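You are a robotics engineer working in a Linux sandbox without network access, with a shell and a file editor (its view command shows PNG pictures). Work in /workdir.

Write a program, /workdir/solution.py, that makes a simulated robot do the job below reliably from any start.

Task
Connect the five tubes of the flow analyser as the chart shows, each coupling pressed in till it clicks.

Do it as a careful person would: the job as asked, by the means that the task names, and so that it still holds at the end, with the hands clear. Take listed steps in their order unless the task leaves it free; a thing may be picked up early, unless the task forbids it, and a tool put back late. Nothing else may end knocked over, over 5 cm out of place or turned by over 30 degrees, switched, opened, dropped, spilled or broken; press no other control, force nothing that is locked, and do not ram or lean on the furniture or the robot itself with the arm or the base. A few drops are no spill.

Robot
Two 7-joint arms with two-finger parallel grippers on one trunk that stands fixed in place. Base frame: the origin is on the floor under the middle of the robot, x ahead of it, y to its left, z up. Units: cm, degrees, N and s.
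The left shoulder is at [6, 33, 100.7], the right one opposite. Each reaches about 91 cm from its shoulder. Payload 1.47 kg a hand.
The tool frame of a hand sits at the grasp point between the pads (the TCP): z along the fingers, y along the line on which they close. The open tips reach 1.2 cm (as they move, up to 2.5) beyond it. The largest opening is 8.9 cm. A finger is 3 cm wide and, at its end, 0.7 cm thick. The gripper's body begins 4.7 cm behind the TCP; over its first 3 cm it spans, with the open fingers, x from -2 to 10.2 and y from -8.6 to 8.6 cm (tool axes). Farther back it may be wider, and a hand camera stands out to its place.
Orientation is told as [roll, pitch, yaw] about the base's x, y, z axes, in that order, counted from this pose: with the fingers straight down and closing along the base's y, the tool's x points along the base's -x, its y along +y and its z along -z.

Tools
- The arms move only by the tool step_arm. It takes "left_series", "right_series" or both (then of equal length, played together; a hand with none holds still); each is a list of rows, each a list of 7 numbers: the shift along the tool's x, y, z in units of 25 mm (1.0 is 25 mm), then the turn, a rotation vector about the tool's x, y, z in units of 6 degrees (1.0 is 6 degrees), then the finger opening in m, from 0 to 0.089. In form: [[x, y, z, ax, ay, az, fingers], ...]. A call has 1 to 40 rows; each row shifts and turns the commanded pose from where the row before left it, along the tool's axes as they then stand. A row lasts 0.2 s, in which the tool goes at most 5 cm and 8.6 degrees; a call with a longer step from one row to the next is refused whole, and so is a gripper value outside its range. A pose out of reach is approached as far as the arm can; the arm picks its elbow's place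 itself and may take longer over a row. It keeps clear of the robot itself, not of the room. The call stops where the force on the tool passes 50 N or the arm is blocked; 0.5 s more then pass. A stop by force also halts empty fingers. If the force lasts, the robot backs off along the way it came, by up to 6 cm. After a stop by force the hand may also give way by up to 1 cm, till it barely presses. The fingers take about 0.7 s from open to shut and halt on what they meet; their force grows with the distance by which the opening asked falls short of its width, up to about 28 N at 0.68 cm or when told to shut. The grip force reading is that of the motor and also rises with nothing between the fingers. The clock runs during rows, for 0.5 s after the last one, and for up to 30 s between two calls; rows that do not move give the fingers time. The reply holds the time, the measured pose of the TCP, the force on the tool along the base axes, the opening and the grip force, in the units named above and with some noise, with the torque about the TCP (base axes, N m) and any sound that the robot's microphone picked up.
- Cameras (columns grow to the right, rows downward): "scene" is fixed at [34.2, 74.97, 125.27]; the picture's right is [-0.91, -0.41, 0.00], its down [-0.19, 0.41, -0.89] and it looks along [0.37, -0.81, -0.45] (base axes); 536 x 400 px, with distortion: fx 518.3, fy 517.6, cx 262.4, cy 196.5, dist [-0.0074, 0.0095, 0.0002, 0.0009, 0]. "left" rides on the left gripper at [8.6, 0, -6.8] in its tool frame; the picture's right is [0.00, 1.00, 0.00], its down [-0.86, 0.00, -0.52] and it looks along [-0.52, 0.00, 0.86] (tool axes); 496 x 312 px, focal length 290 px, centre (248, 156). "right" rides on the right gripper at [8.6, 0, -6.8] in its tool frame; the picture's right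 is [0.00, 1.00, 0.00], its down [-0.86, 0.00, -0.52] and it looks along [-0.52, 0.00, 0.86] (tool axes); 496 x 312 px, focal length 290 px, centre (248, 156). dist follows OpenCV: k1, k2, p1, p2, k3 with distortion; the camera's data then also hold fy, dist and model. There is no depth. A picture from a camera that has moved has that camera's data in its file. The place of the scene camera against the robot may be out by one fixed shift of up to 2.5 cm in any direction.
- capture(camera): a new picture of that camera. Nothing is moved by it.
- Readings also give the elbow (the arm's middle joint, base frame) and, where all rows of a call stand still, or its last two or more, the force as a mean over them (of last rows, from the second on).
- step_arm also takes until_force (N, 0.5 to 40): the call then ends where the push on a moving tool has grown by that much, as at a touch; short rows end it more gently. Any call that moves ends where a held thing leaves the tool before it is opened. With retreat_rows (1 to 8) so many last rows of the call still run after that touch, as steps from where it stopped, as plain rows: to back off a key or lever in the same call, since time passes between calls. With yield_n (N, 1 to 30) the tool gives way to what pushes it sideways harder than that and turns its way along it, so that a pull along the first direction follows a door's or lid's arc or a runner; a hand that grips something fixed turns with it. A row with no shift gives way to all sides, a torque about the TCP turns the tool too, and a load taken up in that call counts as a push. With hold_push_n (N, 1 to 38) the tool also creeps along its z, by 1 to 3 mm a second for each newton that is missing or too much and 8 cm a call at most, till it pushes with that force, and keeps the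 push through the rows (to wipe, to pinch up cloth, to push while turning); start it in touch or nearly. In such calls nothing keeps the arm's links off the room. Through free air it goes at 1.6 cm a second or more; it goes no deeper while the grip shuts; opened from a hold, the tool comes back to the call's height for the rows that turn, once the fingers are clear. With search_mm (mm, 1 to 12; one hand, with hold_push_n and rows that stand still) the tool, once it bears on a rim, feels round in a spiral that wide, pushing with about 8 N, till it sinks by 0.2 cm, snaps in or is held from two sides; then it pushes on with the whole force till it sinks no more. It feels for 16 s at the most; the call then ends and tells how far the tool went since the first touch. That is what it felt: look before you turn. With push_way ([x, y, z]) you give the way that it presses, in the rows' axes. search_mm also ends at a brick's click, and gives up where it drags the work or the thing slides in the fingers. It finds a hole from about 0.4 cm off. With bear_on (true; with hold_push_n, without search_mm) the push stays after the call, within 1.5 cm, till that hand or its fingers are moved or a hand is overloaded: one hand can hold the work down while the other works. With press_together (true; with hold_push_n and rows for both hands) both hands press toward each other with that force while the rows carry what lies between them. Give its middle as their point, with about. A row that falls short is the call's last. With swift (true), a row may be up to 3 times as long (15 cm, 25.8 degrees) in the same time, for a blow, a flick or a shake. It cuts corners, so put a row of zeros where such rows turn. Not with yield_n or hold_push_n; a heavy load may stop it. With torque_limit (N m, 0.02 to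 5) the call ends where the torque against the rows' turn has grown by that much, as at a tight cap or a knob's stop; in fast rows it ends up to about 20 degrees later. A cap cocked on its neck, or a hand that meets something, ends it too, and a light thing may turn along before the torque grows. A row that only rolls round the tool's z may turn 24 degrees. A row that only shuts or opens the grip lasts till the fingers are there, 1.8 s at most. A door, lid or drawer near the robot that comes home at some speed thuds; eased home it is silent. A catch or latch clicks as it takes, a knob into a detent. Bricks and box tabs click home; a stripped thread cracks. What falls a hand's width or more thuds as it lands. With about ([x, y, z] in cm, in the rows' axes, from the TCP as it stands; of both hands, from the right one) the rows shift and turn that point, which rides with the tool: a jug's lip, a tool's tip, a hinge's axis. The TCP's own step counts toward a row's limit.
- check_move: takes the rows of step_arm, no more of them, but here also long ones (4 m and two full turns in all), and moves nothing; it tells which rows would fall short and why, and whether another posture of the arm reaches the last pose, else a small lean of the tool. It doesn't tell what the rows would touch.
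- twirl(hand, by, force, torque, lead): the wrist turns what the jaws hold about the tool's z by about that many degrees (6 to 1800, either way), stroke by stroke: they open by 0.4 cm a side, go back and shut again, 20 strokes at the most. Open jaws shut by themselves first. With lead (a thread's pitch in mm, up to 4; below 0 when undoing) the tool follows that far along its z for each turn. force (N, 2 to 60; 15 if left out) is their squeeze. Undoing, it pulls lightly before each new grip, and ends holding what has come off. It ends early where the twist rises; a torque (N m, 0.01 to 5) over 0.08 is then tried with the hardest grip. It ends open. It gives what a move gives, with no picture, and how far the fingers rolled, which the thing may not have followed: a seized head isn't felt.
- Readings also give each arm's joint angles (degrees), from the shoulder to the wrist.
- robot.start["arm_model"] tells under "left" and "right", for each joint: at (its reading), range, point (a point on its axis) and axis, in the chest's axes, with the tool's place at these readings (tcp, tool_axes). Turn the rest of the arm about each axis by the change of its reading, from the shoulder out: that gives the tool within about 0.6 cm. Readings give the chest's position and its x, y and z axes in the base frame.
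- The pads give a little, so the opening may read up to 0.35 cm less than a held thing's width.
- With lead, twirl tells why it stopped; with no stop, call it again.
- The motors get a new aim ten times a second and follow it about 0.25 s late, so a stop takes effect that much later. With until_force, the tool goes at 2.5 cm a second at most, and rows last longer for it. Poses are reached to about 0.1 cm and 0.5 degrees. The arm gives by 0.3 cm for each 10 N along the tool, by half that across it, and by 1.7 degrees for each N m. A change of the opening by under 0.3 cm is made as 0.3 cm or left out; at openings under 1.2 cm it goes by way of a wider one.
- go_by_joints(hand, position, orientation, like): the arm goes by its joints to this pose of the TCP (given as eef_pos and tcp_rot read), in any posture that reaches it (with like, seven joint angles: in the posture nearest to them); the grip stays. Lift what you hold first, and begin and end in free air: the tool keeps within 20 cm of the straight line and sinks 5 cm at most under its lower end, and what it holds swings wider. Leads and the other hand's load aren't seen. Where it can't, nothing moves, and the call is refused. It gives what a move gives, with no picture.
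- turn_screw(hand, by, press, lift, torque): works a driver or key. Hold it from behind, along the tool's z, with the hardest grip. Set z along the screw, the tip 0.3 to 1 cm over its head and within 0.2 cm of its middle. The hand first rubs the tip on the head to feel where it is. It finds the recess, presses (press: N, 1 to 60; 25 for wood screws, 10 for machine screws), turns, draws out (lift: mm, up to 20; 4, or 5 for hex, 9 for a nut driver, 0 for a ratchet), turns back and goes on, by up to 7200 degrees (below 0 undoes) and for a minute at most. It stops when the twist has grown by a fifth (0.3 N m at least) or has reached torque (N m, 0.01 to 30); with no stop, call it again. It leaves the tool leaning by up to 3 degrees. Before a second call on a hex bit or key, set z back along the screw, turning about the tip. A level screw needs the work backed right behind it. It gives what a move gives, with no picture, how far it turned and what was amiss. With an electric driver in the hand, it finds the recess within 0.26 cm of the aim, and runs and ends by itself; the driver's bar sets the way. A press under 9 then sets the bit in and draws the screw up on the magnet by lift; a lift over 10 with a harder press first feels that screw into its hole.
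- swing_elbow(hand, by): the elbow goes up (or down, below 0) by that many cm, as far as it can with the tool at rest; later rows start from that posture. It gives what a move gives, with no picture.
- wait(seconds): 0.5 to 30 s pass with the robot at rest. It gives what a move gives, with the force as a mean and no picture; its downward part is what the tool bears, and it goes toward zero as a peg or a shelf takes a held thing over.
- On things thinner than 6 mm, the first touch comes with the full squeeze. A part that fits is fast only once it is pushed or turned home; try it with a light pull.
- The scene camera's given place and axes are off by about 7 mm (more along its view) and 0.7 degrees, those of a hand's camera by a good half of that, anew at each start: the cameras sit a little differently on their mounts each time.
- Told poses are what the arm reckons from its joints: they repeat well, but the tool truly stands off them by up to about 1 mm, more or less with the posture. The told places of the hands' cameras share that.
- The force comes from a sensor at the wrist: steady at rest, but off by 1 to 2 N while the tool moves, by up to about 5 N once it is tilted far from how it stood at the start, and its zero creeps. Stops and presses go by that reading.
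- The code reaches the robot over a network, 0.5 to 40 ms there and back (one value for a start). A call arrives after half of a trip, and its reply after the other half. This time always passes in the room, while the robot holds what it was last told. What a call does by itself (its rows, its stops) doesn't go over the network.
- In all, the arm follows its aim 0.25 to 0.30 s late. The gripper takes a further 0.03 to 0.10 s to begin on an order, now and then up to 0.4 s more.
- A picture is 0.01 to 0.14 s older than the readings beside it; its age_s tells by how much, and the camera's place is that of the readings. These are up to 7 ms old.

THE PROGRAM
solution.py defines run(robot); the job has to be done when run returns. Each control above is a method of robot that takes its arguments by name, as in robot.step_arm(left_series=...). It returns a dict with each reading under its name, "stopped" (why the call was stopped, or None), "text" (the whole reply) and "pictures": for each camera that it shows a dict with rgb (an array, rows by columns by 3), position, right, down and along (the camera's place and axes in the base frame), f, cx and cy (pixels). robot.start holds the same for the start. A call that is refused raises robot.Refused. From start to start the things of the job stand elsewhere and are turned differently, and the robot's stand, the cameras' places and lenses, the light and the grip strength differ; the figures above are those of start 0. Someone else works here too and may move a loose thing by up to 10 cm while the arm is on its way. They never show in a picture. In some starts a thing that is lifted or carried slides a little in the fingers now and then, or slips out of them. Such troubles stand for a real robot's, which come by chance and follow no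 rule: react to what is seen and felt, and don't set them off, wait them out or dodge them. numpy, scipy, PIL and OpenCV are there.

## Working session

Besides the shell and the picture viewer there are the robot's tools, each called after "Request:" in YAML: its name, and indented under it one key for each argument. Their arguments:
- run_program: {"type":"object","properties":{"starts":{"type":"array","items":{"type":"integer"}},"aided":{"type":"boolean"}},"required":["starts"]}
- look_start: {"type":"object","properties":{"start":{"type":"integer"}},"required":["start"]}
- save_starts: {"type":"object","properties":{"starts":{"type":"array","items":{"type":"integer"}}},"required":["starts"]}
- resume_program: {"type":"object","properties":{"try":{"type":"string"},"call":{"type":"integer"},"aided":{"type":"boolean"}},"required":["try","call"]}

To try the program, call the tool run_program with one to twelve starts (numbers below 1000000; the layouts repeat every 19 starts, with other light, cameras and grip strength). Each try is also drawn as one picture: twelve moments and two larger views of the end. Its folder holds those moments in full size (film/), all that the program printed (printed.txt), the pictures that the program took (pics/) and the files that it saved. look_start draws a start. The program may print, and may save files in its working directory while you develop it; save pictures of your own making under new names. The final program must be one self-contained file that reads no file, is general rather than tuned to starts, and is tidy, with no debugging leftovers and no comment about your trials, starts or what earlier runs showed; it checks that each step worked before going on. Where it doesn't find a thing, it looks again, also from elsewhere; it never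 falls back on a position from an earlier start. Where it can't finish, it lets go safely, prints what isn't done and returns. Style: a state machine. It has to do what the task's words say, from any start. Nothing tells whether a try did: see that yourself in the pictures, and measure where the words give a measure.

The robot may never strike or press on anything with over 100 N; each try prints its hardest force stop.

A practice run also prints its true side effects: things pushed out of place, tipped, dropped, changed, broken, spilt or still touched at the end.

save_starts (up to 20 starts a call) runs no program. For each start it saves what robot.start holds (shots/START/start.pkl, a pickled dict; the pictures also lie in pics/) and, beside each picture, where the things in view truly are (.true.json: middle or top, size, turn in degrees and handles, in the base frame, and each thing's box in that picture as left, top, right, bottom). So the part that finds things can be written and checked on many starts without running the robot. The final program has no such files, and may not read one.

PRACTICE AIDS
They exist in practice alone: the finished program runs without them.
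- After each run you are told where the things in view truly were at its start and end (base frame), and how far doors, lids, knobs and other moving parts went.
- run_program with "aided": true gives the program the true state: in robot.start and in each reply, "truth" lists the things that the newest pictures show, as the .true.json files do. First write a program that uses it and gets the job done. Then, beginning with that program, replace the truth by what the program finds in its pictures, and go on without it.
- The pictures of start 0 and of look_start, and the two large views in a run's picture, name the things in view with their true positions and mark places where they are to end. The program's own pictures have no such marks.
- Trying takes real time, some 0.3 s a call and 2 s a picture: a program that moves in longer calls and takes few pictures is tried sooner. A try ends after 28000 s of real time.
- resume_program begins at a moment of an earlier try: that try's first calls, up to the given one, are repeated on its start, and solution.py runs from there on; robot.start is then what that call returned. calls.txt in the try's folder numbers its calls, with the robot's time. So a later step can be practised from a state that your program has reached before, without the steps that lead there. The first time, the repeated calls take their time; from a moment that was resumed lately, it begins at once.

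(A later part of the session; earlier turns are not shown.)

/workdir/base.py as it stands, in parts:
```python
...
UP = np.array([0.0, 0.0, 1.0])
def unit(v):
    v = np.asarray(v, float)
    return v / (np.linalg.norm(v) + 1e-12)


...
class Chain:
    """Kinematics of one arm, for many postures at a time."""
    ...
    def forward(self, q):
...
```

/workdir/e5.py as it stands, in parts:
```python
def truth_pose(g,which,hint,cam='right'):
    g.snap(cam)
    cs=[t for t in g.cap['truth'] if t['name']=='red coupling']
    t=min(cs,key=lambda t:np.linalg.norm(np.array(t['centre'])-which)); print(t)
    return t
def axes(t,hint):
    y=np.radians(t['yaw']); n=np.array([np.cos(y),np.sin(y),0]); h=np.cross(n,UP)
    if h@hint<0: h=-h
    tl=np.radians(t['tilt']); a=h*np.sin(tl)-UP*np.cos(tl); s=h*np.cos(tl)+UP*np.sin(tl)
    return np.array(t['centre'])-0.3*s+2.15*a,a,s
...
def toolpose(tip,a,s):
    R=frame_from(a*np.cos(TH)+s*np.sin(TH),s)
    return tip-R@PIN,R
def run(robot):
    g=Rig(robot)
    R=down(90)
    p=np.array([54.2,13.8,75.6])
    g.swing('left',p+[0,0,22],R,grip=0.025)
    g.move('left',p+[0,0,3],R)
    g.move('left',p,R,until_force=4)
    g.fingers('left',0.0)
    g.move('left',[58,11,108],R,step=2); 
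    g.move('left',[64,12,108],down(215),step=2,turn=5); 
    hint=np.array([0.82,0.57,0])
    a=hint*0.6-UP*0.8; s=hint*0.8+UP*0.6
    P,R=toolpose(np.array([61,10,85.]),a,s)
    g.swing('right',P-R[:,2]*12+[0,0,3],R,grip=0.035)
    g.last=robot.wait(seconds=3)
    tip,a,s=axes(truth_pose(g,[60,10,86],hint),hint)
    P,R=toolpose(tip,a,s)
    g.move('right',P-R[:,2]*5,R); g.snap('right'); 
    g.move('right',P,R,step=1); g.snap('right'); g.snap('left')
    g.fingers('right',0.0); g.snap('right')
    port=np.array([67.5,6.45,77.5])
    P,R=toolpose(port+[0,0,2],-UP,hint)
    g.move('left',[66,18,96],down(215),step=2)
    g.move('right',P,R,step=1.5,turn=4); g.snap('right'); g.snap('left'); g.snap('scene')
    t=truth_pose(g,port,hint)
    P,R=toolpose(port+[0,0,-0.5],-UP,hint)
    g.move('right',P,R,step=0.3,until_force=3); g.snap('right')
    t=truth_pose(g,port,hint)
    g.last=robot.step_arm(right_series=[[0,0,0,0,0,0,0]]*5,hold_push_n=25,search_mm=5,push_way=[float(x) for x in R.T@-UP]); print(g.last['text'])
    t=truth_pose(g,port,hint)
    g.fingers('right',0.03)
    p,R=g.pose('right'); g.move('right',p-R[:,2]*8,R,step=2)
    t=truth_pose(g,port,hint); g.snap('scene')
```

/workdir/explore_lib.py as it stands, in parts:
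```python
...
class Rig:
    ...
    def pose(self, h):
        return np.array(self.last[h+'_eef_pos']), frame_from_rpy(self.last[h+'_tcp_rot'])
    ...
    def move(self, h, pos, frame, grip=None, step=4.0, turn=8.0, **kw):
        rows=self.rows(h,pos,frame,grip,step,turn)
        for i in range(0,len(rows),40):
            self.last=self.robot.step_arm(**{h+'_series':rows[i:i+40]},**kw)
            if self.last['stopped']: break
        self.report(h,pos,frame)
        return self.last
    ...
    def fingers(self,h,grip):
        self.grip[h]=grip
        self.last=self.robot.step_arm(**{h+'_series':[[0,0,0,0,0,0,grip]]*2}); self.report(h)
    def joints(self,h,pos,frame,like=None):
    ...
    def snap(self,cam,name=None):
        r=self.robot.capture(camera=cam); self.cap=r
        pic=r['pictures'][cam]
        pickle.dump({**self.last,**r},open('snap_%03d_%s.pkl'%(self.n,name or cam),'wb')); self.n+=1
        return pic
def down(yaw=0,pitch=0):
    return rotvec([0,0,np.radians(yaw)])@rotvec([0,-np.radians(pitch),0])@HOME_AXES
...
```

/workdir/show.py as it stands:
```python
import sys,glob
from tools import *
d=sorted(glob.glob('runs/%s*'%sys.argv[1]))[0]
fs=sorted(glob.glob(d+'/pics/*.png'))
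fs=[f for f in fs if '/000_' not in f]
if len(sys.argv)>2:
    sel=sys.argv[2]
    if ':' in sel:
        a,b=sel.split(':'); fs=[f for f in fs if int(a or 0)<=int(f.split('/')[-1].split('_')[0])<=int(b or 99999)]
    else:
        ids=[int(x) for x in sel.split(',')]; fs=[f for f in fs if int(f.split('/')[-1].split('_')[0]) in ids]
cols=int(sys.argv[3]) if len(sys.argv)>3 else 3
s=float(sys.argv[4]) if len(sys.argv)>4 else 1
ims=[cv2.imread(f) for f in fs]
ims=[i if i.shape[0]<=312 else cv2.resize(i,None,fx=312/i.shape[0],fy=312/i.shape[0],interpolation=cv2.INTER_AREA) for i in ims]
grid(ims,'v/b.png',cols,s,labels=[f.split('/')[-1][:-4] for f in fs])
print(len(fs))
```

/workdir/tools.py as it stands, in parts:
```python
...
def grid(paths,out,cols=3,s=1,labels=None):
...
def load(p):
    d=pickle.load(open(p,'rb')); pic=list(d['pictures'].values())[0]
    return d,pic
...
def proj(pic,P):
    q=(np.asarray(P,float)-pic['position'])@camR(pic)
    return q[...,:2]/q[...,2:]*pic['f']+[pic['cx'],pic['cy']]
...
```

Request:
run_program:
  starts: [7]

```text
start 7: the program ran to its end; ended at 18 s after 14 calls; force stops 0; side effects: none; picture: runs/010_start7/film.png
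truly, at the start (base frame, cm): red tube middle [81.5, 7.5, 75.6]; red coupling middle [77.0, 8.8, 73.7], turned -125.0 degrees; red coupling middle [87.6, 13.3, 74.2], turned -49.0 degrees; yellow tube middle [70.0, 5.7, 74.1]; yellow coupling middle [82.6, -0.3, 73.7], turned -158.0 degrees; yellow coupling middle [54.7, 5.7, 73.8], turned -158.0 degrees; blue tube middle [59.2, 20.1, 73.5]; blue coupling middle [64.0, 19.2, 73.8], turned 58.0 degrees; blue coupling middle [69.0, 19.6, 73.8], turned 35.0 degrees; green tube middle [65.4, -52.3, 76.2]; green coupling middle [63.5, -49.2, 73.7], turned -101.0 degrees; green coupling middle [70.1, -48.5, 73.7], turned 112.0 degrees; orange tube middle [67.9, -38.9, 75.1]; orange coupling middle [54.6, -40.0, 74.0], turned -158.0 degrees
truly, at the end (base frame, cm): red tube middle [81.5, 7.5, 75.6]; red coupling middle [87.6, 13.3, 74.2], turned -49.0 degrees; yellow tube middle [70.0, 5.7, 74.1]; yellow coupling middle [82.6, -0.3, 73.7], turned -158.0 degrees; yellow coupling middle [54.7, 5.7, 73.8], turned -158.0 degrees; blue tube middle [59.2, 20.1, 73.5]; blue coupling middle [64.0, 19.2, 73.8], turned 58.0 degrees; blue coupling middle [69.0, 19.6, 73.8], turned 35.0 degrees; green coupling middle [70.1, -48.5, 73.7], turned 112.0 degrees; orange tube middle [67.9, -38.9, 75.1]; orange coupling middle [54.6, -40.0, 74.0], turned -158.0 degrees; tubing chart middle [96.8, -14.2, 86.3], turned -92.0 degrees
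71 -30.01  92.14] err [-0.   -0.04 -0.05] 0.2 F [0.1, 0.3, -0.3] w 8.88 0.1 q [43.6, 24.6, -48.4, 99.9, 19.3, 74.9, 0.4] None [] 
want [30, 25, -40, 100, 20, 75, 0]
t5.8 real4 right [ 56.32 -34.63  89.9 ] err [-0.04  0.02 -0.06] 0.2 F [0.1, 0.1, 0.1] w 8.88 0.1 q [28.4, 24.4, -38.0, 100.2, 19.0, 74.5, 0.6] None [] 
t: 5.8
left_eef_pos: [43.19, 16.79, 103.02]
left_tcp_rot: [0.0, 0.0, 0.1]
left_contact_force: [-0.1, 0.1, -0.2]
left_torque: [-0.02, -0.01, 0.01]
left_gripper_width: 8.88
left_grasp_force: 0.1
left_joint angles: [39.5, -14.6, -14.2, 121.2, -3.7, 72.9, -153.1]
left_elbow: [4.89, 35.5, 130.32]
right_eef_pos: [56.32, -34.63, 89.9]
right_tcp_rot: [-1.8, -13.4, 163.6]
right_contact_force: [0.1, 0.1, 0.1]
right_torque: [0.0, 0.0, 0.01]
right_gripper_width: 8.88
right_grasp_force: 0.1
right_joint angles: [28.4, 24.4, -38.0, 100.2, 19.0, 74.5, 0.6]
right_elbow: [21.51, -28.31, 125.7]
chest position: [-0.0, -0.02, 100.69]
chest axes: [[1.0, -0.0001, 0.0], [0.0001, 1.0, 0.0], [0.0, 0.0, 1.0]]
want [10, 25, 0, 100, 0, 75, 0]
t7.4 real6 right [ 53.62 -24.67  85.93] err [ 0.01 -0.05 -0.01] 0.3 F [-0.2, 0.2, 0.0] w 8.88 0.1 q [10.0, 24.8, -0.1, 100.3, -0.1, 74.7, -0.1] None [] 
{'stopped': None, 'text': 'right hand would fall short: row 2, 3 (row 2: the arm is stretched; short by 0.3 cm and 0.0 degrees; no clear posture reaches the last pose from here)', 'right hand would fall short': 'row 2, 3 (row 2: the arm is stretched; short by 0.3 cm and 0.0 degrees; no clear posture reaches the last pose from here)', 'pictures': {}}
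ik [ True] [  11.  -61.    1.  158.  109.   81. -100.]
REFUSED it found no way there; nothing moved
ik [ True] [ 42. -16.   1.  77.  47.  68. -43.]
t10.4 real9 left [ 27.98  -7.97 149.48] err [-0.02  0.02  0.03] 0.1 F [-0.1, 0.2, 0.0] w 8.88 0.1 q [42.5, -15.8, 0.8, 76.6, 46.4, 68.4, -43.1] None [] 
ik [False] [ 23.  65.  10.  15.  99. 108. -72.]
REFUSED it found no way there; nothing moved
want [40, 25, -20, 130, 0, -50, 0]
t13.7 real12 right [65.94 -9.28 99.71] err [-0.   -0.02 -0.03] 0.2 F [0.0, -0.1, 0.0] w 8.88 0.0 q [38.6, 24.9, -18.3, 130.0, 0.5, -50.2, -1.1] None [] 
want [30, 45, -20, 90, 0, 0, 0]
t15.5 real14 right [ 81.27 -14.97  89.65] err [ 0.03 -0.05  0.02] 0.3 F [-0.3, 0.4, 0.2] w 8.88 0.0 q [29.8, 44.9, -19.7, 89.9, 0.8, 0.3, -0.9] None [] 
want [10, 25, 0, 100, 0, 75, 0]
t17.7 real16 right [ 53.59 -24.69  85.92] err [-0.02 -0.07 -0.02] 0.2 F [-0.3, -0.1, 0.4] w 8.88 0.1 q [10.1, 24.9, -0.2, 100.3, 0.1, 74.8, -0.2] None []
```

```bash
cd /workdir && grep -v "^left_\|^right_\|^chest" runs/010*/printed.txt | cut -c1-420; python3 show.py 010
```

```text
want [55, 15, -40, 100, 10, 75, -100]
t2.0 real1 right [ 53.76 -15.97  97.27] err [ 0.05 -0.02  0.01] 0.1 F [0.0, 0.0, 0.1] w 8.88 0.2 q [51.6, 14.3, -36.0, 100.0, 8.8, 74.8, -99.1] None [] 
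want [45, 25, -50, 100, 20, 75, 0]
t4.8 real3 right [ 56.71 -30.01  92.14] err [-0.   -0.04 -0.05] 0.2 F [0.1, 0.3, -0.3] w 8.88 0.1 q [43.6, 24.6, -48.4, 99.9, 19.3, 74.9, 0.4] None [] 
want [30, 25, -40, 100, 20, 75, 0]
t5.8 real4 right [ 56.32 -34.63  89.9 ] err [-0.04  0.02 -0.06] 0.2 F [0.1, 0.1, 0.1] w 8.88 0.1 q [28.4, 24.4, -38.0, 100.2, 19.0, 74.5, 0.6] None [] 
t: 5.8
want [10, 25, 0, 100, 0, 75, 0]
t7.4 real6 right [ 53.62 -24.67  85.93] err [ 0.01 -0.05 -0.01] 0.3 F [-0.2, 0.2, 0.0] w 8.88 0.1 q [10.0, 24.8, -0.1, 100.3, -0.1, 74.7, -0.1] None [] 
{'stopped': None, 'text': 'right hand would fall short: row 2, 3 (row 2: the arm is stretched; short by 0.3 cm and 0.0 degrees; no clear posture reaches the last pose from here)', 'right hand would fall short': 'row 2, 3 (row 2: the arm is stretched; short by 0.3 cm and 0.0 degrees; no clear posture reaches the last pose from here)', 'pictures': {}}
ik [ True] [  11.  -61.    1.  158.  109.   81. -100.]
REFUSED it found no way there; nothing moved
ik [ True] [ 42. -16.   1.  77.  47.  68. -43.]
t10.4 real9 left [ 27.98  -7.97 149.48] err [-0.02  0.02  0.03] 0.1 F [-0.1, 0.2, 0.0] w 8.88 0.1 q [42.5, -15.8, 0.8, 76.6, 46.4, 68.4, -43.1] None [] 
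ik [False] [ 23.  65.  10.  15.  99. 108. -72.]
REFUSED it found no way there; nothing moved
want [40, 25, -20, 130, 0, -50, 0]
t13.7 real12 right [65.94 -9.28 99.71] err [-0.   -0.02 -0.03] 0.2 F [0.0, -0.1, 0.0] w 8.88 0.0 q [38.6, 24.9, -18.3, 130.0, 0.5, -50.2, -1.1] None [] 
want [30, 45, -20, 90, 0, 0, 0]
t15.5 real14 right [ 81.27 -14.97  89.65] err [ 0.03 -0.05  0.02] 0.3 F [-0.3, 0.4, 0.2] w 8.88 0.0 q [29.8, 44.9, -19.7, 89.9, 0.8, 0.3, -0.9] None [] 
want [10, 25, 0, 100, 0, 75, 0]
t17.7 real16 right [ 53.59 -24.69  85.92] err [-0.02 -0.07 -0.02] 0.2 F [-0.3, -0.1, 0.4] w 8.88 0.1 q [10.1, 24.9, -0.2, 100.3, 0.1, 74.8, -0.2] None [] 
3
```

View /workdir/v/b.png

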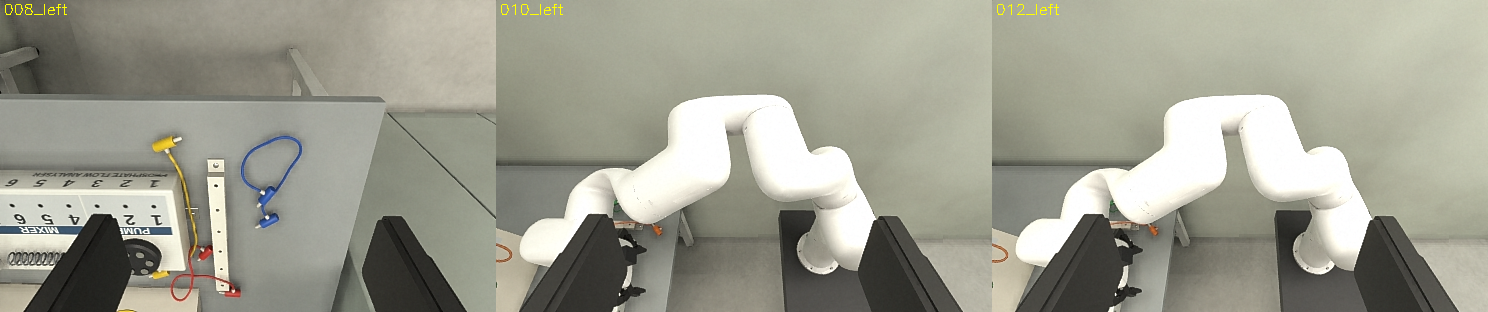

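```bash
cd /workdir && cat > armfit.py <<'E'
from tools import *
from base import *
def spheres(c,q):
    p,R,P,A=[x[0] for x in c.forward(q[None])]
    sg=c.axis[0,2]
    S,U,E,W=P[0],P[2],P[3],P[4]; a2,a3,a4,a5,a6=-A[1]*sg,A[2]*sg,-A[3]*sg,A[4]*sg,-A[5]*sg
    z=R[:,2]; K=W-34.25*a5
    out=[(S-a2*9,6.5),(S+a3*10-a2*8,6),(S+a3*19,5.5),(E,5.5),(E+a4*5,5.2),(E+a4*10,5.2),((E+K)/2+a4*10+a5*5,5),(K+a5*10+a4*8,5),(K+a5*11,5),(K+a5*19,5),(W-a5*8+a6*5,4.5),(W+a6*8,4.5),(W,4.8),(p-z*24.5,4.4),(p-z*19,4.0)]
    return out,[S,U,E,K,W,p-z*24.7,p]
ims=[]
d0=pickle.load(open('shots/7/start.pkl','rb'))
d,pic=load(sorted(__import__('glob').glob('runs/010*/snap*.pkl'))[1])
items=[(d0,pic,d,(0,60,420,312),3.4)]
for s,box,k in [(8,(300,100,536,330),2.6),(7,(160,30,450,300),2.6)]:
    d=pickle.load(open(f'shots/{s}/start.pkl','rb')); items.append((d,d['pictures']['scene'],d,box,k))
for d0,pic,d,box,k in items:
    im=cv2.resize(pic['rgb'][...,::-1],None,fx=k,fy=k,interpolation=cv2.INTER_CUBIC)
    for h,col in (('left',(255,0,0)),('right',(0,0,255))):
        if h=='left' and k>3: continue
        c=Chain(d0['arm_model'][h],np.array(d0['chest position']),d0['chest axes'])
        sp,sk=spheres(c,np.radians(d[h+'_joint angles']))
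        for x,r in sp:
            dep=(x-pic['position'])@pic['along']
            if dep>10: cv2.circle(im,tuple((proj(pic,x)*k).astype(int).tolist()),int(r*pic['f']/dep*k),col,1)
        cv2.polylines(im,[(proj(pic,np.array(sk))*k).astype(np.int32)],False,(0,160,0),1)
    b=(np.array(box)*k).astype(int); ims.append(im[b[1]:b[3],b[0]:b[2]])
grid(ims[1:],'v/c.png',2); grid([ims[0],'v/c.png'],'v/a.png',1,0.8)
d=pickle.load(open('shots/0/start.pkl','rb')); c=Chain(d['arm_model']['right'],np.array(d['chest position']),d['chest axes'])
for q in ([52.7, -19.6, -22.2, 122.5, -9.0, 67.5, -131.0],d['right_joint angles'],[4.4, 36.5, 0.2, 73.4, -0.1, 70.0, -175.4]):
    print(np.round([x[1]-r for x,r in spheres(c,np.radians(q))[0]],1))
for s in range(19):
    d=pickle.load(open(f'shots/{s}/start.pkl','rb')); c=Chain(d['arm_model']['right'],np.array(d['chest position']),d['chest axes'])
    print(s,round(min(x[1]-r for x,r in spheres(c,c.at)[0]),1),end='; ')
E
python3 armfit.py
```

```text
[-34.  -36.8 -43.6 -43.9 -47.8 -52.  -49.1 -44.6 -37.3 -33.  -32.8 -31.
 -24.7 -20.  -19.3]
[-34.4 -36.7 -42.8 -42.8 -46.8 -51.1 -48.6 -44.5 -37.  -33.  -33.2 -31.8
 -25.2 -21.  -20.6]
[-30.5 -30.6 -37.6 -36.8 -41.5 -46.5 -45.8 -43.4 -35.3 -34.7 -38.6 -41.
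 -33.4 -32.3 -31.9]
0 -51.1; 1 -50.1; 2 -49.2; 3 -52.6; 4 -53.9; 5 -55.6; 6 -59.2; 7 -62.2; 8 -48.3; 9 -54.0; 10 -51.2; 11 -57.7; 12 -49.0; 13 -58.9; 14 -50.4; 15 -46.2; 16 -46.0; 17 -48.8; 18 -55.1; 
```

View /workdir/v/a.png

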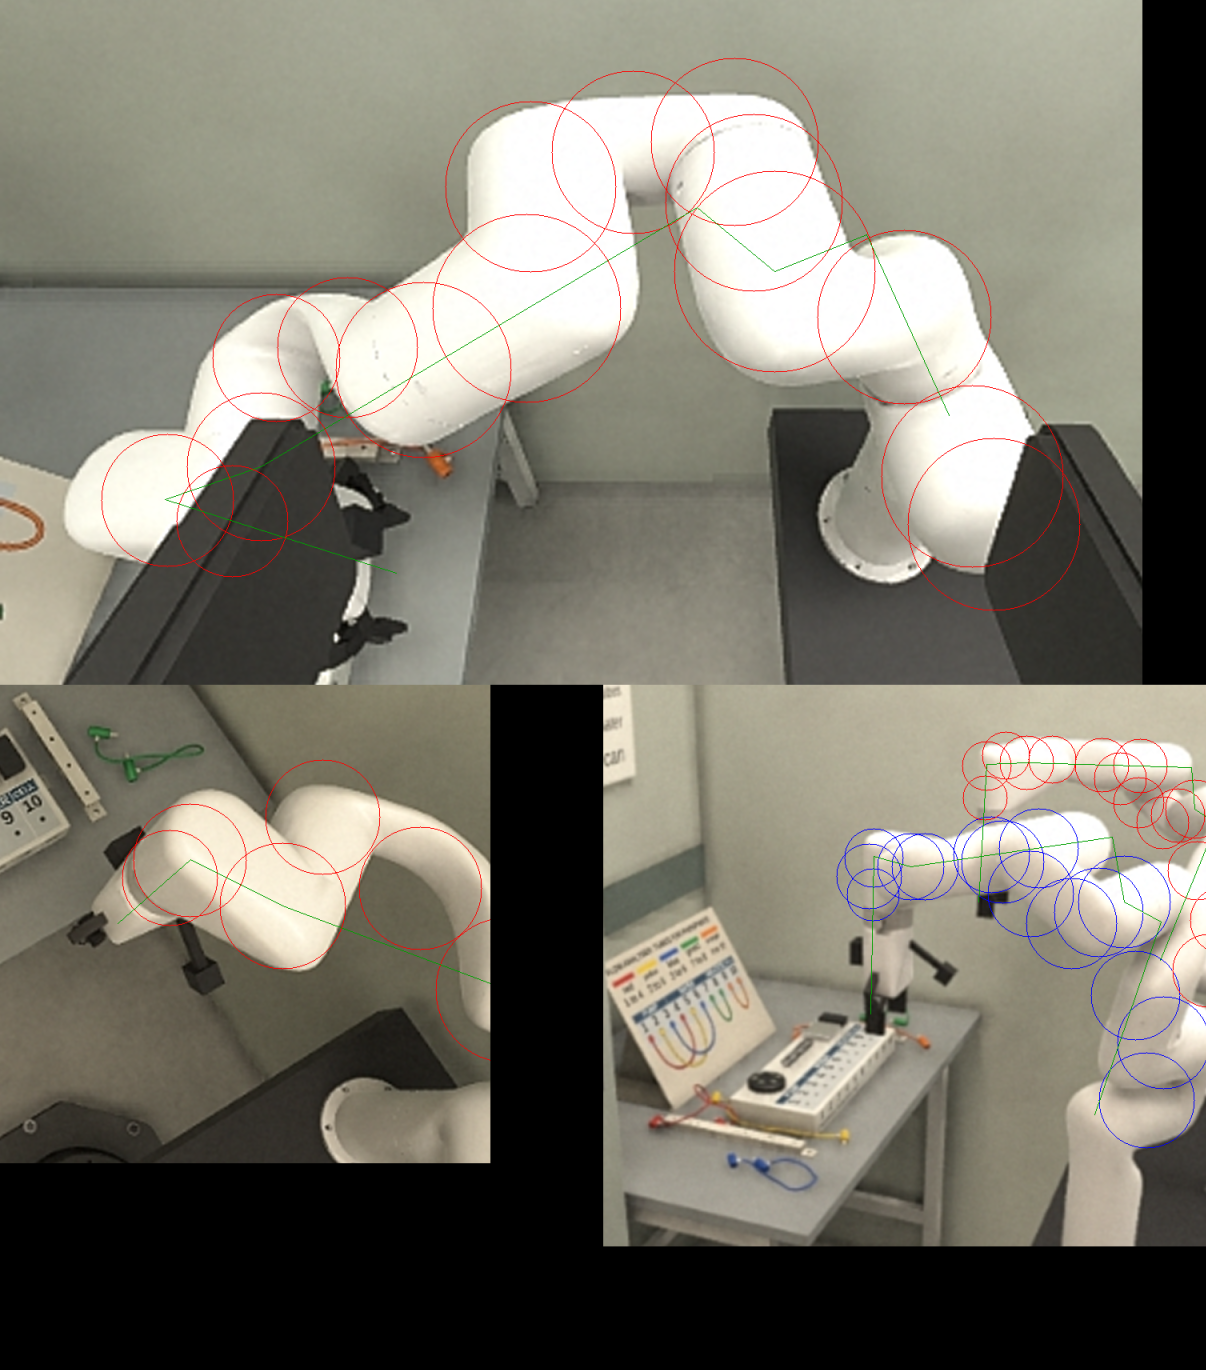

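```bash
cd /workdir
python3 - <<'E'
s=open('/workdir/e5.py').read()
s=s[:s.index('def run')]
s+='''def run(robot):
    class R0: pass
    st=dict(robot.start); st.update(pickle.load(open('/workdir/shots/0/start.pkl','rb')) if 0 else {})
    g=Rig(robot); g.grip['left']=0
    hint=np.array([0.82,0.57,0])
    g.move('left',[62,15,99],down(215),step=2)
    g.last=robot.wait(seconds=2)
    tip,a,s=axes(truth_pose(g,[66,17,91],hint,'left'),hint)
    P,R=toolpose(tip,a,s)
    g.joints('right',P-R[:,2]*10,R); g.snap('right');g.snap('scene')
    g.move('right',P-R[:,2]*5,R,grip=0.03); g.snap('right')
    tip,a,s=axes(truth_pose(g,[66,17,91],hint,'left'),hint)
    P,R=toolpose(tip,a,s)
    g.move('right',P,R,step=1); g.snap('right'); g.snap('scene')
    g.fingers('right',0.0); g.snap('right')
    g.fingers('left',0.03)
    g.move('left',[55,32,108],down(200),step=3); g.snap('scene')
    port=np.array([67.6,18.7,78.])
    hint=unit([0.76,0.65,0])
    P,R=toolpose(port+[0,0,2],-UP,hint)
    g.move('right',P,R,step=1.5,turn=4); g.snap('right'); g.snap('scene')
    t=truth_pose(g,port,hint)
    P,R=toolpose(port+[0,0,-0.7],-UP,hint)
    g.move('right',P,R,step=0.3,until_force=3); g.snap('right')
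    t=truth_pose(g,port,hint)
    g.last=robot.step_arm(right_series=[[0,0,0,0,0,0,0]]*5,hold_push_n=25,search_mm=5,push_way=[float(x) for x in R.T@-UP]); print(g.last['text'][-400:]); print(g.last.keys())
    t=truth_pose(g,port,hint)
    g.fingers('right',0.03)
    p,R=g.pose('right'); g.move('right',p-R[:,2]*12,R,step=2)
    t=truth_pose(g,port,hint); g.snap('scene')
'''
open('/workdir/e7.py','w').write(s)
E
tail -4 runs/009*/calls.txt; cat base.py explore_lib.py e7.py > solution.py
```

```text
28 40.7 s step_arm
29 42.2 s step_arm
30 42.2 s capture
31 42.2 s capture
```

Request:
resume_program:
  try: "009_start0"
  call: 29
  aided: true

```text
start 0: the program ran to its end; ended at 75 s after 30 calls; force stops 0; side effects: none; picture: runs/011_start0/film.png
truly, at the start (base frame, cm): red tube middle [59.0, 18.4, 73.6]; red coupling middle [59.3, 9.4, 73.8], turned 20.0 degrees; red coupling middle [71.4, 24.2, 73.8], turned 54.0 degrees; yellow tube middle [73.7, 9.9, 77.7]; yellow coupling middle [62.2, 15.8, 73.9], turned 112.0 degrees; blue tube middle [68.4, 29.1, 74.4]; blue coupling middle [60.4, 27.8, 73.7], turned -86.0 degrees; blue coupling middle [75.6, 23.6, 74.0], turned -162.0 degrees; green tube middle [71.9, -30.4, 74.5]; green coupling middle [62.7, -25.6, 73.8], turned 70.0 degrees; green coupling middle [82.5, -22.6, 73.8], turned 75.0 degrees; orange tube middle [81.9, -37.6, 76.0]; orange coupling middle [78.1, -34.5, 73.7], turned -80.0 degrees; orange coupling middle [84.6, -33.5, 73.7], turned 105.0 degrees
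truly, at the end (base frame, cm): red tube middle [69.9, 15.8, 85.1]; red coupling middle [67.5, 18.7, 79.0], turned 140.0 degrees; red coupling middle [67.5, 6.7, 79.0], turned 130.0 degrees; yellow tube middle [73.7, 9.9, 77.7]; yellow coupling middle [62.2, 15.8, 73.9], turned 112.0 degrees; yellow coupling middle [83.7, 0.7, 73.8], turned -46.0 degrees; blue tube middle [68.4, 29.1, 74.4]; blue coupling middle [60.4, 27.8, 73.7], turned -86.0 degrees; blue coupling middle [75.6, 23.6, 74.0], turned -162.0 degrees; green tube middle [71.9, -30.4, 74.5]; green coupling middle [62.7, -25.6, 73.8], turned 70.0 degrees; orange tube middle [81.9, -37.6, 76.0]; orange coupling middle [78.1, -34.5, 73.7], turned -80.0 degrees; tubing chart middle [100.5, 0.6, 86.3], turned -88.0 degrees
]  F [0.1, 0.1, 0.3] w 3.04 0.0 q [50.9, 29.1, -44.5, 82.4, 20.5, 76.8, 40.3] None [] 
t55.0 real23 left [ 54.86  32.03 108.  ] err [-0.14  0.03  0.  ] 0.2 F [0.1, -0.1, 0.3] w 3.04 0.1 q [49.3, 2.9, -49.6, 96.2, 2.1, 81.8, 19.4] None [] 
t59.9 real32 right [66.81 17.96 84.47] err [0.14 0.06 0.03] 0.2 F [-0.1, -0.7, 0.7] w 1.48 27.9 q [58.5, 56.2, -24.5, 73.8, 50.1, 17.2, -32.8] None [] 
{'name': 'red coupling', 'centre': [68.1, 19.1, 82.1], 'size': [1.5, 2.1, 4.3], 'yaw': 141.0, 'tilt': 1, 'foot_top_z': [80.0, 84.3]}
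t62.4 real38 right [66.65 17.85 82.5 ] err [-0.02 -0.05  0.76] 0.3 F [-0.3, -0.9, 1.2] w 1.48 28.7 q [57.4, 57.7, -22.3, 73.8, 50.9, 15.0, -34.3] stopped in row 10 (right hand): the force on the tool changed by as much as was asked; the commanded pose now lies on the row's line, as far along as the tool got [] 
{'name': 'red coupling', 'centre': [67.9, 19.0, 80.2], 'size': [1.5, 2.1, 4.3], 'yaw': 141.0, 'tilt': 1, 'foot_top_z': [78.0, 82.3]}
, 112.29]
right joints allow a turn about the tool's z of: [220.0, -220.0]
the right tool went since the first touch: [-0.56, -0.28, -1.27]
chest position: [0.01, -0.0, 100.7]
chest axes: [[1.0, 0.0, -0.0001], [0.0, 1.0, 0.0], [0.0001, 0.0, 1.0]]
heard: snap
stops so far: 1
stopped in row 5 (right hand): it sank and bears again, or is held from two sides; the commanded pose is now the measured one
dict_keys(['stopped', 'text', 't', 'left_eef_pos', 'left_tcp_rot', 'left_contact_force', 'left_mean force', 'left_torque', 'left_gripper_width', 'left_grasp_force', 'left_joint angles', 'left_elbow', 'right_eef_pos', 'right_tcp_rot', 'right_contact_force', 'right_mean force', 'right_torque', 'right_gripper_width', 'right_grasp_force', 'right_joint angles', 'right_elbow', "right joints allow a turn about the tool's z of", 'the right tool went since the first touch', 'chest position', 'chest axes', 'heard', 'stops so far', 'stopped in row 5 (right hand)', 'truth', 'pictures'])
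{'name': 'red coupling', 'centre': [67.5, 18.7, 79.0], 'size': [1.5, 2.1, 4.3], 'yaw': 140.0, 'tilt': 1, 'foot_top_z': [76.8, 81.1]}
t73.2 real59 right [66.16 17.66 81.15]  F [-0.2, -0.7, -0.1] w 2.96 0.0 q [56.1, 57.6, -17.9, 76.4, 51.3, 8.0, -36.6] None [] 
t75.1 real60 right [59.82 12.5  90.01] err [-0.07 -0.06 -0.01] 0.1 F [-0.7, -0.7, 0.0] w 2.96 0.1 q [62.4, 33.6, -20.2, 102.6, 50.3, 5.1, -39.3] None [] 
{'name': 'red coupling', 'centre': [67.5, 18.7, 79.0], 'size': [1.5, 2.1, 4.3], 'yaw': 140.0, 'tilt': 1, 'foot_top_z': [76.8, 81.1]}
```

```bash
cd /workdir; ls; cat base.py; cat explore_lib.py
```

```text
armfit.py
base.py
e1.py
e2.py
e3.py
e4.py
e5.py
e6.py
e7.py
explore_lib.py
pics
runs
shots
show.py
solution.py
start0
tools.py
toolview.py
v
import time
import numpy as np
import cv2
from scipy.spatial.transform import Rotation as Rot

HOME_AXES = np.diag([-1.0, 1.0, -1.0])
UP = np.array([0.0, 0.0, 1.0])


def unit(v):
    v = np.asarray(v, float)
    return v / (np.linalg.norm(v) + 1e-12)


def rotvec(v):
    return cv2.Rodrigues(np.asarray(v, float).reshape(3, 1))[0]


def turn_between(a, b):
    """Rotation vector (base axes) that takes the frame a to the frame b."""
    return Rot.from_matrix(b @ a.T).as_rotvec()


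def frame_from_rpy(rpy):
    return Rot.from_euler("xyz", rpy, degrees=True).as_matrix() @ HOME_AXES


def rpy_from_frame(frame):
    return Rot.from_matrix(frame @ HOME_AXES).as_euler("xyz", degrees=True)


def frame_from(z, x):
    z = unit(z)
    x = unit(np.asarray(x, float) - np.dot(x, z) * z)
    return np.column_stack([x, np.cross(z, x), z])


class Chain:
    """Kinematics of one arm, for many postures at a time."""

    def __init__(self, model, chest, chest_axes):
        A = np.array(chest_axes, float).T
        self.at = np.radians(model["at"])
        self.low, self.high = np.radians(model["range"]).T
        self.point = np.array(model["point"]) @ A.T + chest
        self.axis = np.array([unit(A @ a) for a in model["axis"]])
        self.skew = np.array([np.cross(np.eye(3), a) for a in self.axis])
        self.tcp = A @ model["tcp"] + chest
        u, _, vt = np.linalg.svd(A @ np.array(model["tool_axes"]).T)
        self.axes = u @ vt
        self.shoulder = self.point[0]

    def forward(self, q):
        n = len(q)
        R, t = np.tile(np.eye(3), (n, 1, 1)), np.zeros((n, 3))
        points, axes = np.empty((n, 7, 3)), np.empty((n, 7, 3))
        sin, cos = np.sin(q - self.at), np.cos(q - self.at)
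        for i, K in enumerate(self.skew):
            points[:, i], axes[:, i] = R @ self.point[i] + t, R @ self.axis[i]
            R = R @ (np.eye(3) + sin[:, i, None, None] * K + (1 - cos[:, i, None, None]) * (K @ K))
            t = points[:, i] - R @ self.point[i]
        return R @ self.tcp + t, R @ self.axes, points, axes

    def inverse(self, pos, frame, q, steps=40):
        """Joint angles near q that reach the poses, with the elbow drawn upward; and which of them do."""
        q = np.array(q, float)
        for k in range(steps + 1):
            p, R, points, axes = self.forward(q)
            spin = Rot.from_matrix(frame @ R.transpose(0, 2, 1)).as_rotvec()
            err = np.hstack([pos - p, 20 * spin])
            size = np.linalg.norm(err, axis=1)
            if k == steps:
                return q, size < 0.15
            Jt = np.concatenate([np.cross(axes, p[:, None] - points), 20 * axes], axis=2)
            J = Jt.transpose(0, 2, 1)
            drift = np.zeros_like(q)
            if k < steps - 3:
                drift[:, 2] = -0.15 * q[:, 2]
            want = err - (J @ drift[..., None])[..., 0]
            damping = (0.1 + size)[:, None, None] * np.eye(6)
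            dq = drift + (Jt @ np.linalg.solve(J @ Jt + damping, want[..., None]))[..., 0]
            dq *= np.minimum(1, 0.4 / (np.abs(dq).max(axis=1, keepdims=True) + 1e-9))
            q = np.clip(q + dq, self.low, self.high)

    def seeds(self, pos, frame):
        """A plain elbow-up posture toward each pose, with the last joint turned to suit it."""
        toward = pos - 25 * frame[:, :, 2] - self.shoulder
        q = np.tile(np.radians([0, 20, 0, 100, 0, 60, 0]), (len(pos), 1))
        q[:, 0] = np.arctan2(toward[:, 1], toward[:, 0]) * self.axis[0, 2]
        _, R, _, axes = self.forward(q)
        swing = np.cross(R[:, :, 2], frame[:, :, 2])
        angle = np.arccos(np.clip((R[:, :, 2] * frame[:, :, 2]).sum(1), -1, 1))
        swing *= (angle / (np.linalg.norm(swing, axis=1) + 1e-9))[:, None]
        x = Rot.from_rotvec(-swing).apply(np.array(frame[:, :, 0]))
        q[:, 6] = np.arctan2((np.cross(R[:, :, 0], x) * axes[:, 6]).sum(1), (R[:, :, 0] * x).sum(1))
        return np.clip(q, self.low, self.high)

import pickle
class Rig:
    def __init__(self, robot):
        self.robot = robot; self.last = robot.start
        self.grip = {h: robot.start[h+'_gripper_width']/100 for h in ('left','right')}
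        st=robot.start; self.chain={h:Chain(st['arm_model'][h],np.array(st['chest position']),st['chest axes']) for h in ('left','right')}
        self.n=0; self.t0=time.time()
    def pose(self, h):
        return np.array(self.last[h+'_eef_pos']), frame_from_rpy(self.last[h+'_tcp_rot'])
    def rows(self, h, pos, frame, grip=None, step=4.0, turn=8.0):
        p, R = self.pose(h)
        if grip is not None: self.grip[h]=grip
        rv = turn_between(R, frame); d=np.asarray(pos)-p
        n = max(1,int(np.ceil(max(np.linalg.norm(d)/step, np.degrees(np.linalg.norm(rv))/turn))))
        out=[]
        for i in range(n):
            Ri = rotvec(rv*i/n)@R
            out.append([*(Ri.T@d/n/2.5), *(np.degrees(Ri.T@rv/n)/6), min(0.089,self.grip[h])])
        return [[float(x) for x in r] for r in out]
    def move(self, h, pos, frame, grip=None, step=4.0, turn=8.0, **kw):
        rows=self.rows(h,pos,frame,grip,step,turn)
        for i in range(0,len(rows),40):
            self.last=self.robot.step_arm(**{h+'_series':rows[i:i+40]},**kw)
            if self.last['stopped']: break
        self.report(h,pos,frame)
        return self.last
    def report(self,h,pos=None,frame=None):
        p,R=self.pose(h)
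        e='' if pos is None else 'err %s %.1f'%(np.round(p-pos,2),np.degrees(np.linalg.norm(turn_between(R,frame))))
        print('t%.1f real%.0f'%(self.last['t'],time.time()-self.t0),h,p,e,'F',self.last[h+'_contact_force'],'w',self.last[h+'_gripper_width'],self.last[h+'_grasp_force'],'q',self.last[h+'_joint angles'],self.last['stopped'],list(self.last.get('pictures',{})), self.last.get('sound',''))
    def fingers(self,h,grip):
        self.grip[h]=grip
        self.last=self.robot.step_arm(**{h+'_series':[[0,0,0,0,0,0,grip]]*2}); self.report(h)
    def joints(self,h,pos,frame,like=None):
        if like is None:
            c=self.chain[h]; P=np.array([pos],float); F=np.array([frame])
            q,ok=c.inverse(P,F,c.seeds(P,F)); like=np.degrees(q[0]); print('ik',ok,like.round())
        kw={} if like is None else {'like':[float(x) for x in like]}
        try:
            self.last=self.robot.go_by_joints(hand=h,position=[float(x) for x in pos],orientation=[float(x) for x in rpy_from_frame(frame)],**kw)
        except self.robot.Refused as e:
            print('REFUSED',e); return False
        self.report(h,pos,frame); return True
    def path(self,h,P,F,grip=None,**kw):
        p,R=self.pose(h); rows=[]
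        if grip is not None: self.grip[h]=grip
        for a,B in zip(P,F):
            rows.append([float(x) for x in [*(R.T@(a-p)/2.5),*(np.degrees(R.T@turn_between(R,B))/6),min(0.089,self.grip[h])]]); p,R=a,B
        for i in range(0,len(rows),40):
            self.last=self.robot.step_arm(**{h+'_series':rows[i:i+40]},**kw)
            if self.last['stopped']: break
        self.report(h,P[-1],F[-1])
    def swing(self,h,pos,frame,grip=None):
        c=self.chain[h]; P=np.array([pos],float); F=np.array([frame])
        q,ok=c.inverse(P,F,c.seeds(P,F)); print('ik',ok,np.degrees(q[0]).round())
        q0=np.radians(self.last[h+'_joint angles']); p0,R0=self.pose(h)
        n=2
        while True:
            s=np.linspace(0,1,n+1)[:,None]
            Pp,Ff,_,_=c.forward(q0+s*(q[0]-q0))
            Pp=p0+s*(P-p0)
            Ff[0]=R0; Ff[-1]=frame
            if np.linalg.norm(np.diff(Pp,axis=0),axis=1).max()<4 and max(np.linalg.norm(turn_between(a,b)) for a,b in zip(Ff,Ff[1:]))<np.radians(8): break
            n+=1
        self.path(h,Pp[1:],Ff[1:],grip)
    def snap(self,cam,name=None):
        r=self.robot.capture(camera=cam); self.cap=r
        pic=r['pictures'][cam]
        pickle.dump({**self.last,**r},open('snap_%03d_%s.pkl'%(self.n,name or cam),'wb')); self.n+=1
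        return pic
def down(yaw=0,pitch=0):
    return rotvec([0,0,np.radians(yaw)])@rotvec([0,-np.radians(pitch),0])@HOME_AXES
def lookat(eye, target, xhint):
    """tool pose whose camera stands at eye and looks at target"""
    along=unit(np.array(target,float)-eye)
    dn=unit(-np.array(xhint,float)+np.dot(xhint,along)*along)
    C=np.column_stack([np.cross(dn,along),dn,along])
    Ct=np.column_stack([[0,1,0],unit([-0.856,0,-0.517]),unit([-0.517,0,0.856])])
    R=C@Ct.T
    return np.array(eye,float)-R@[8.6,0,-6.8],R
```

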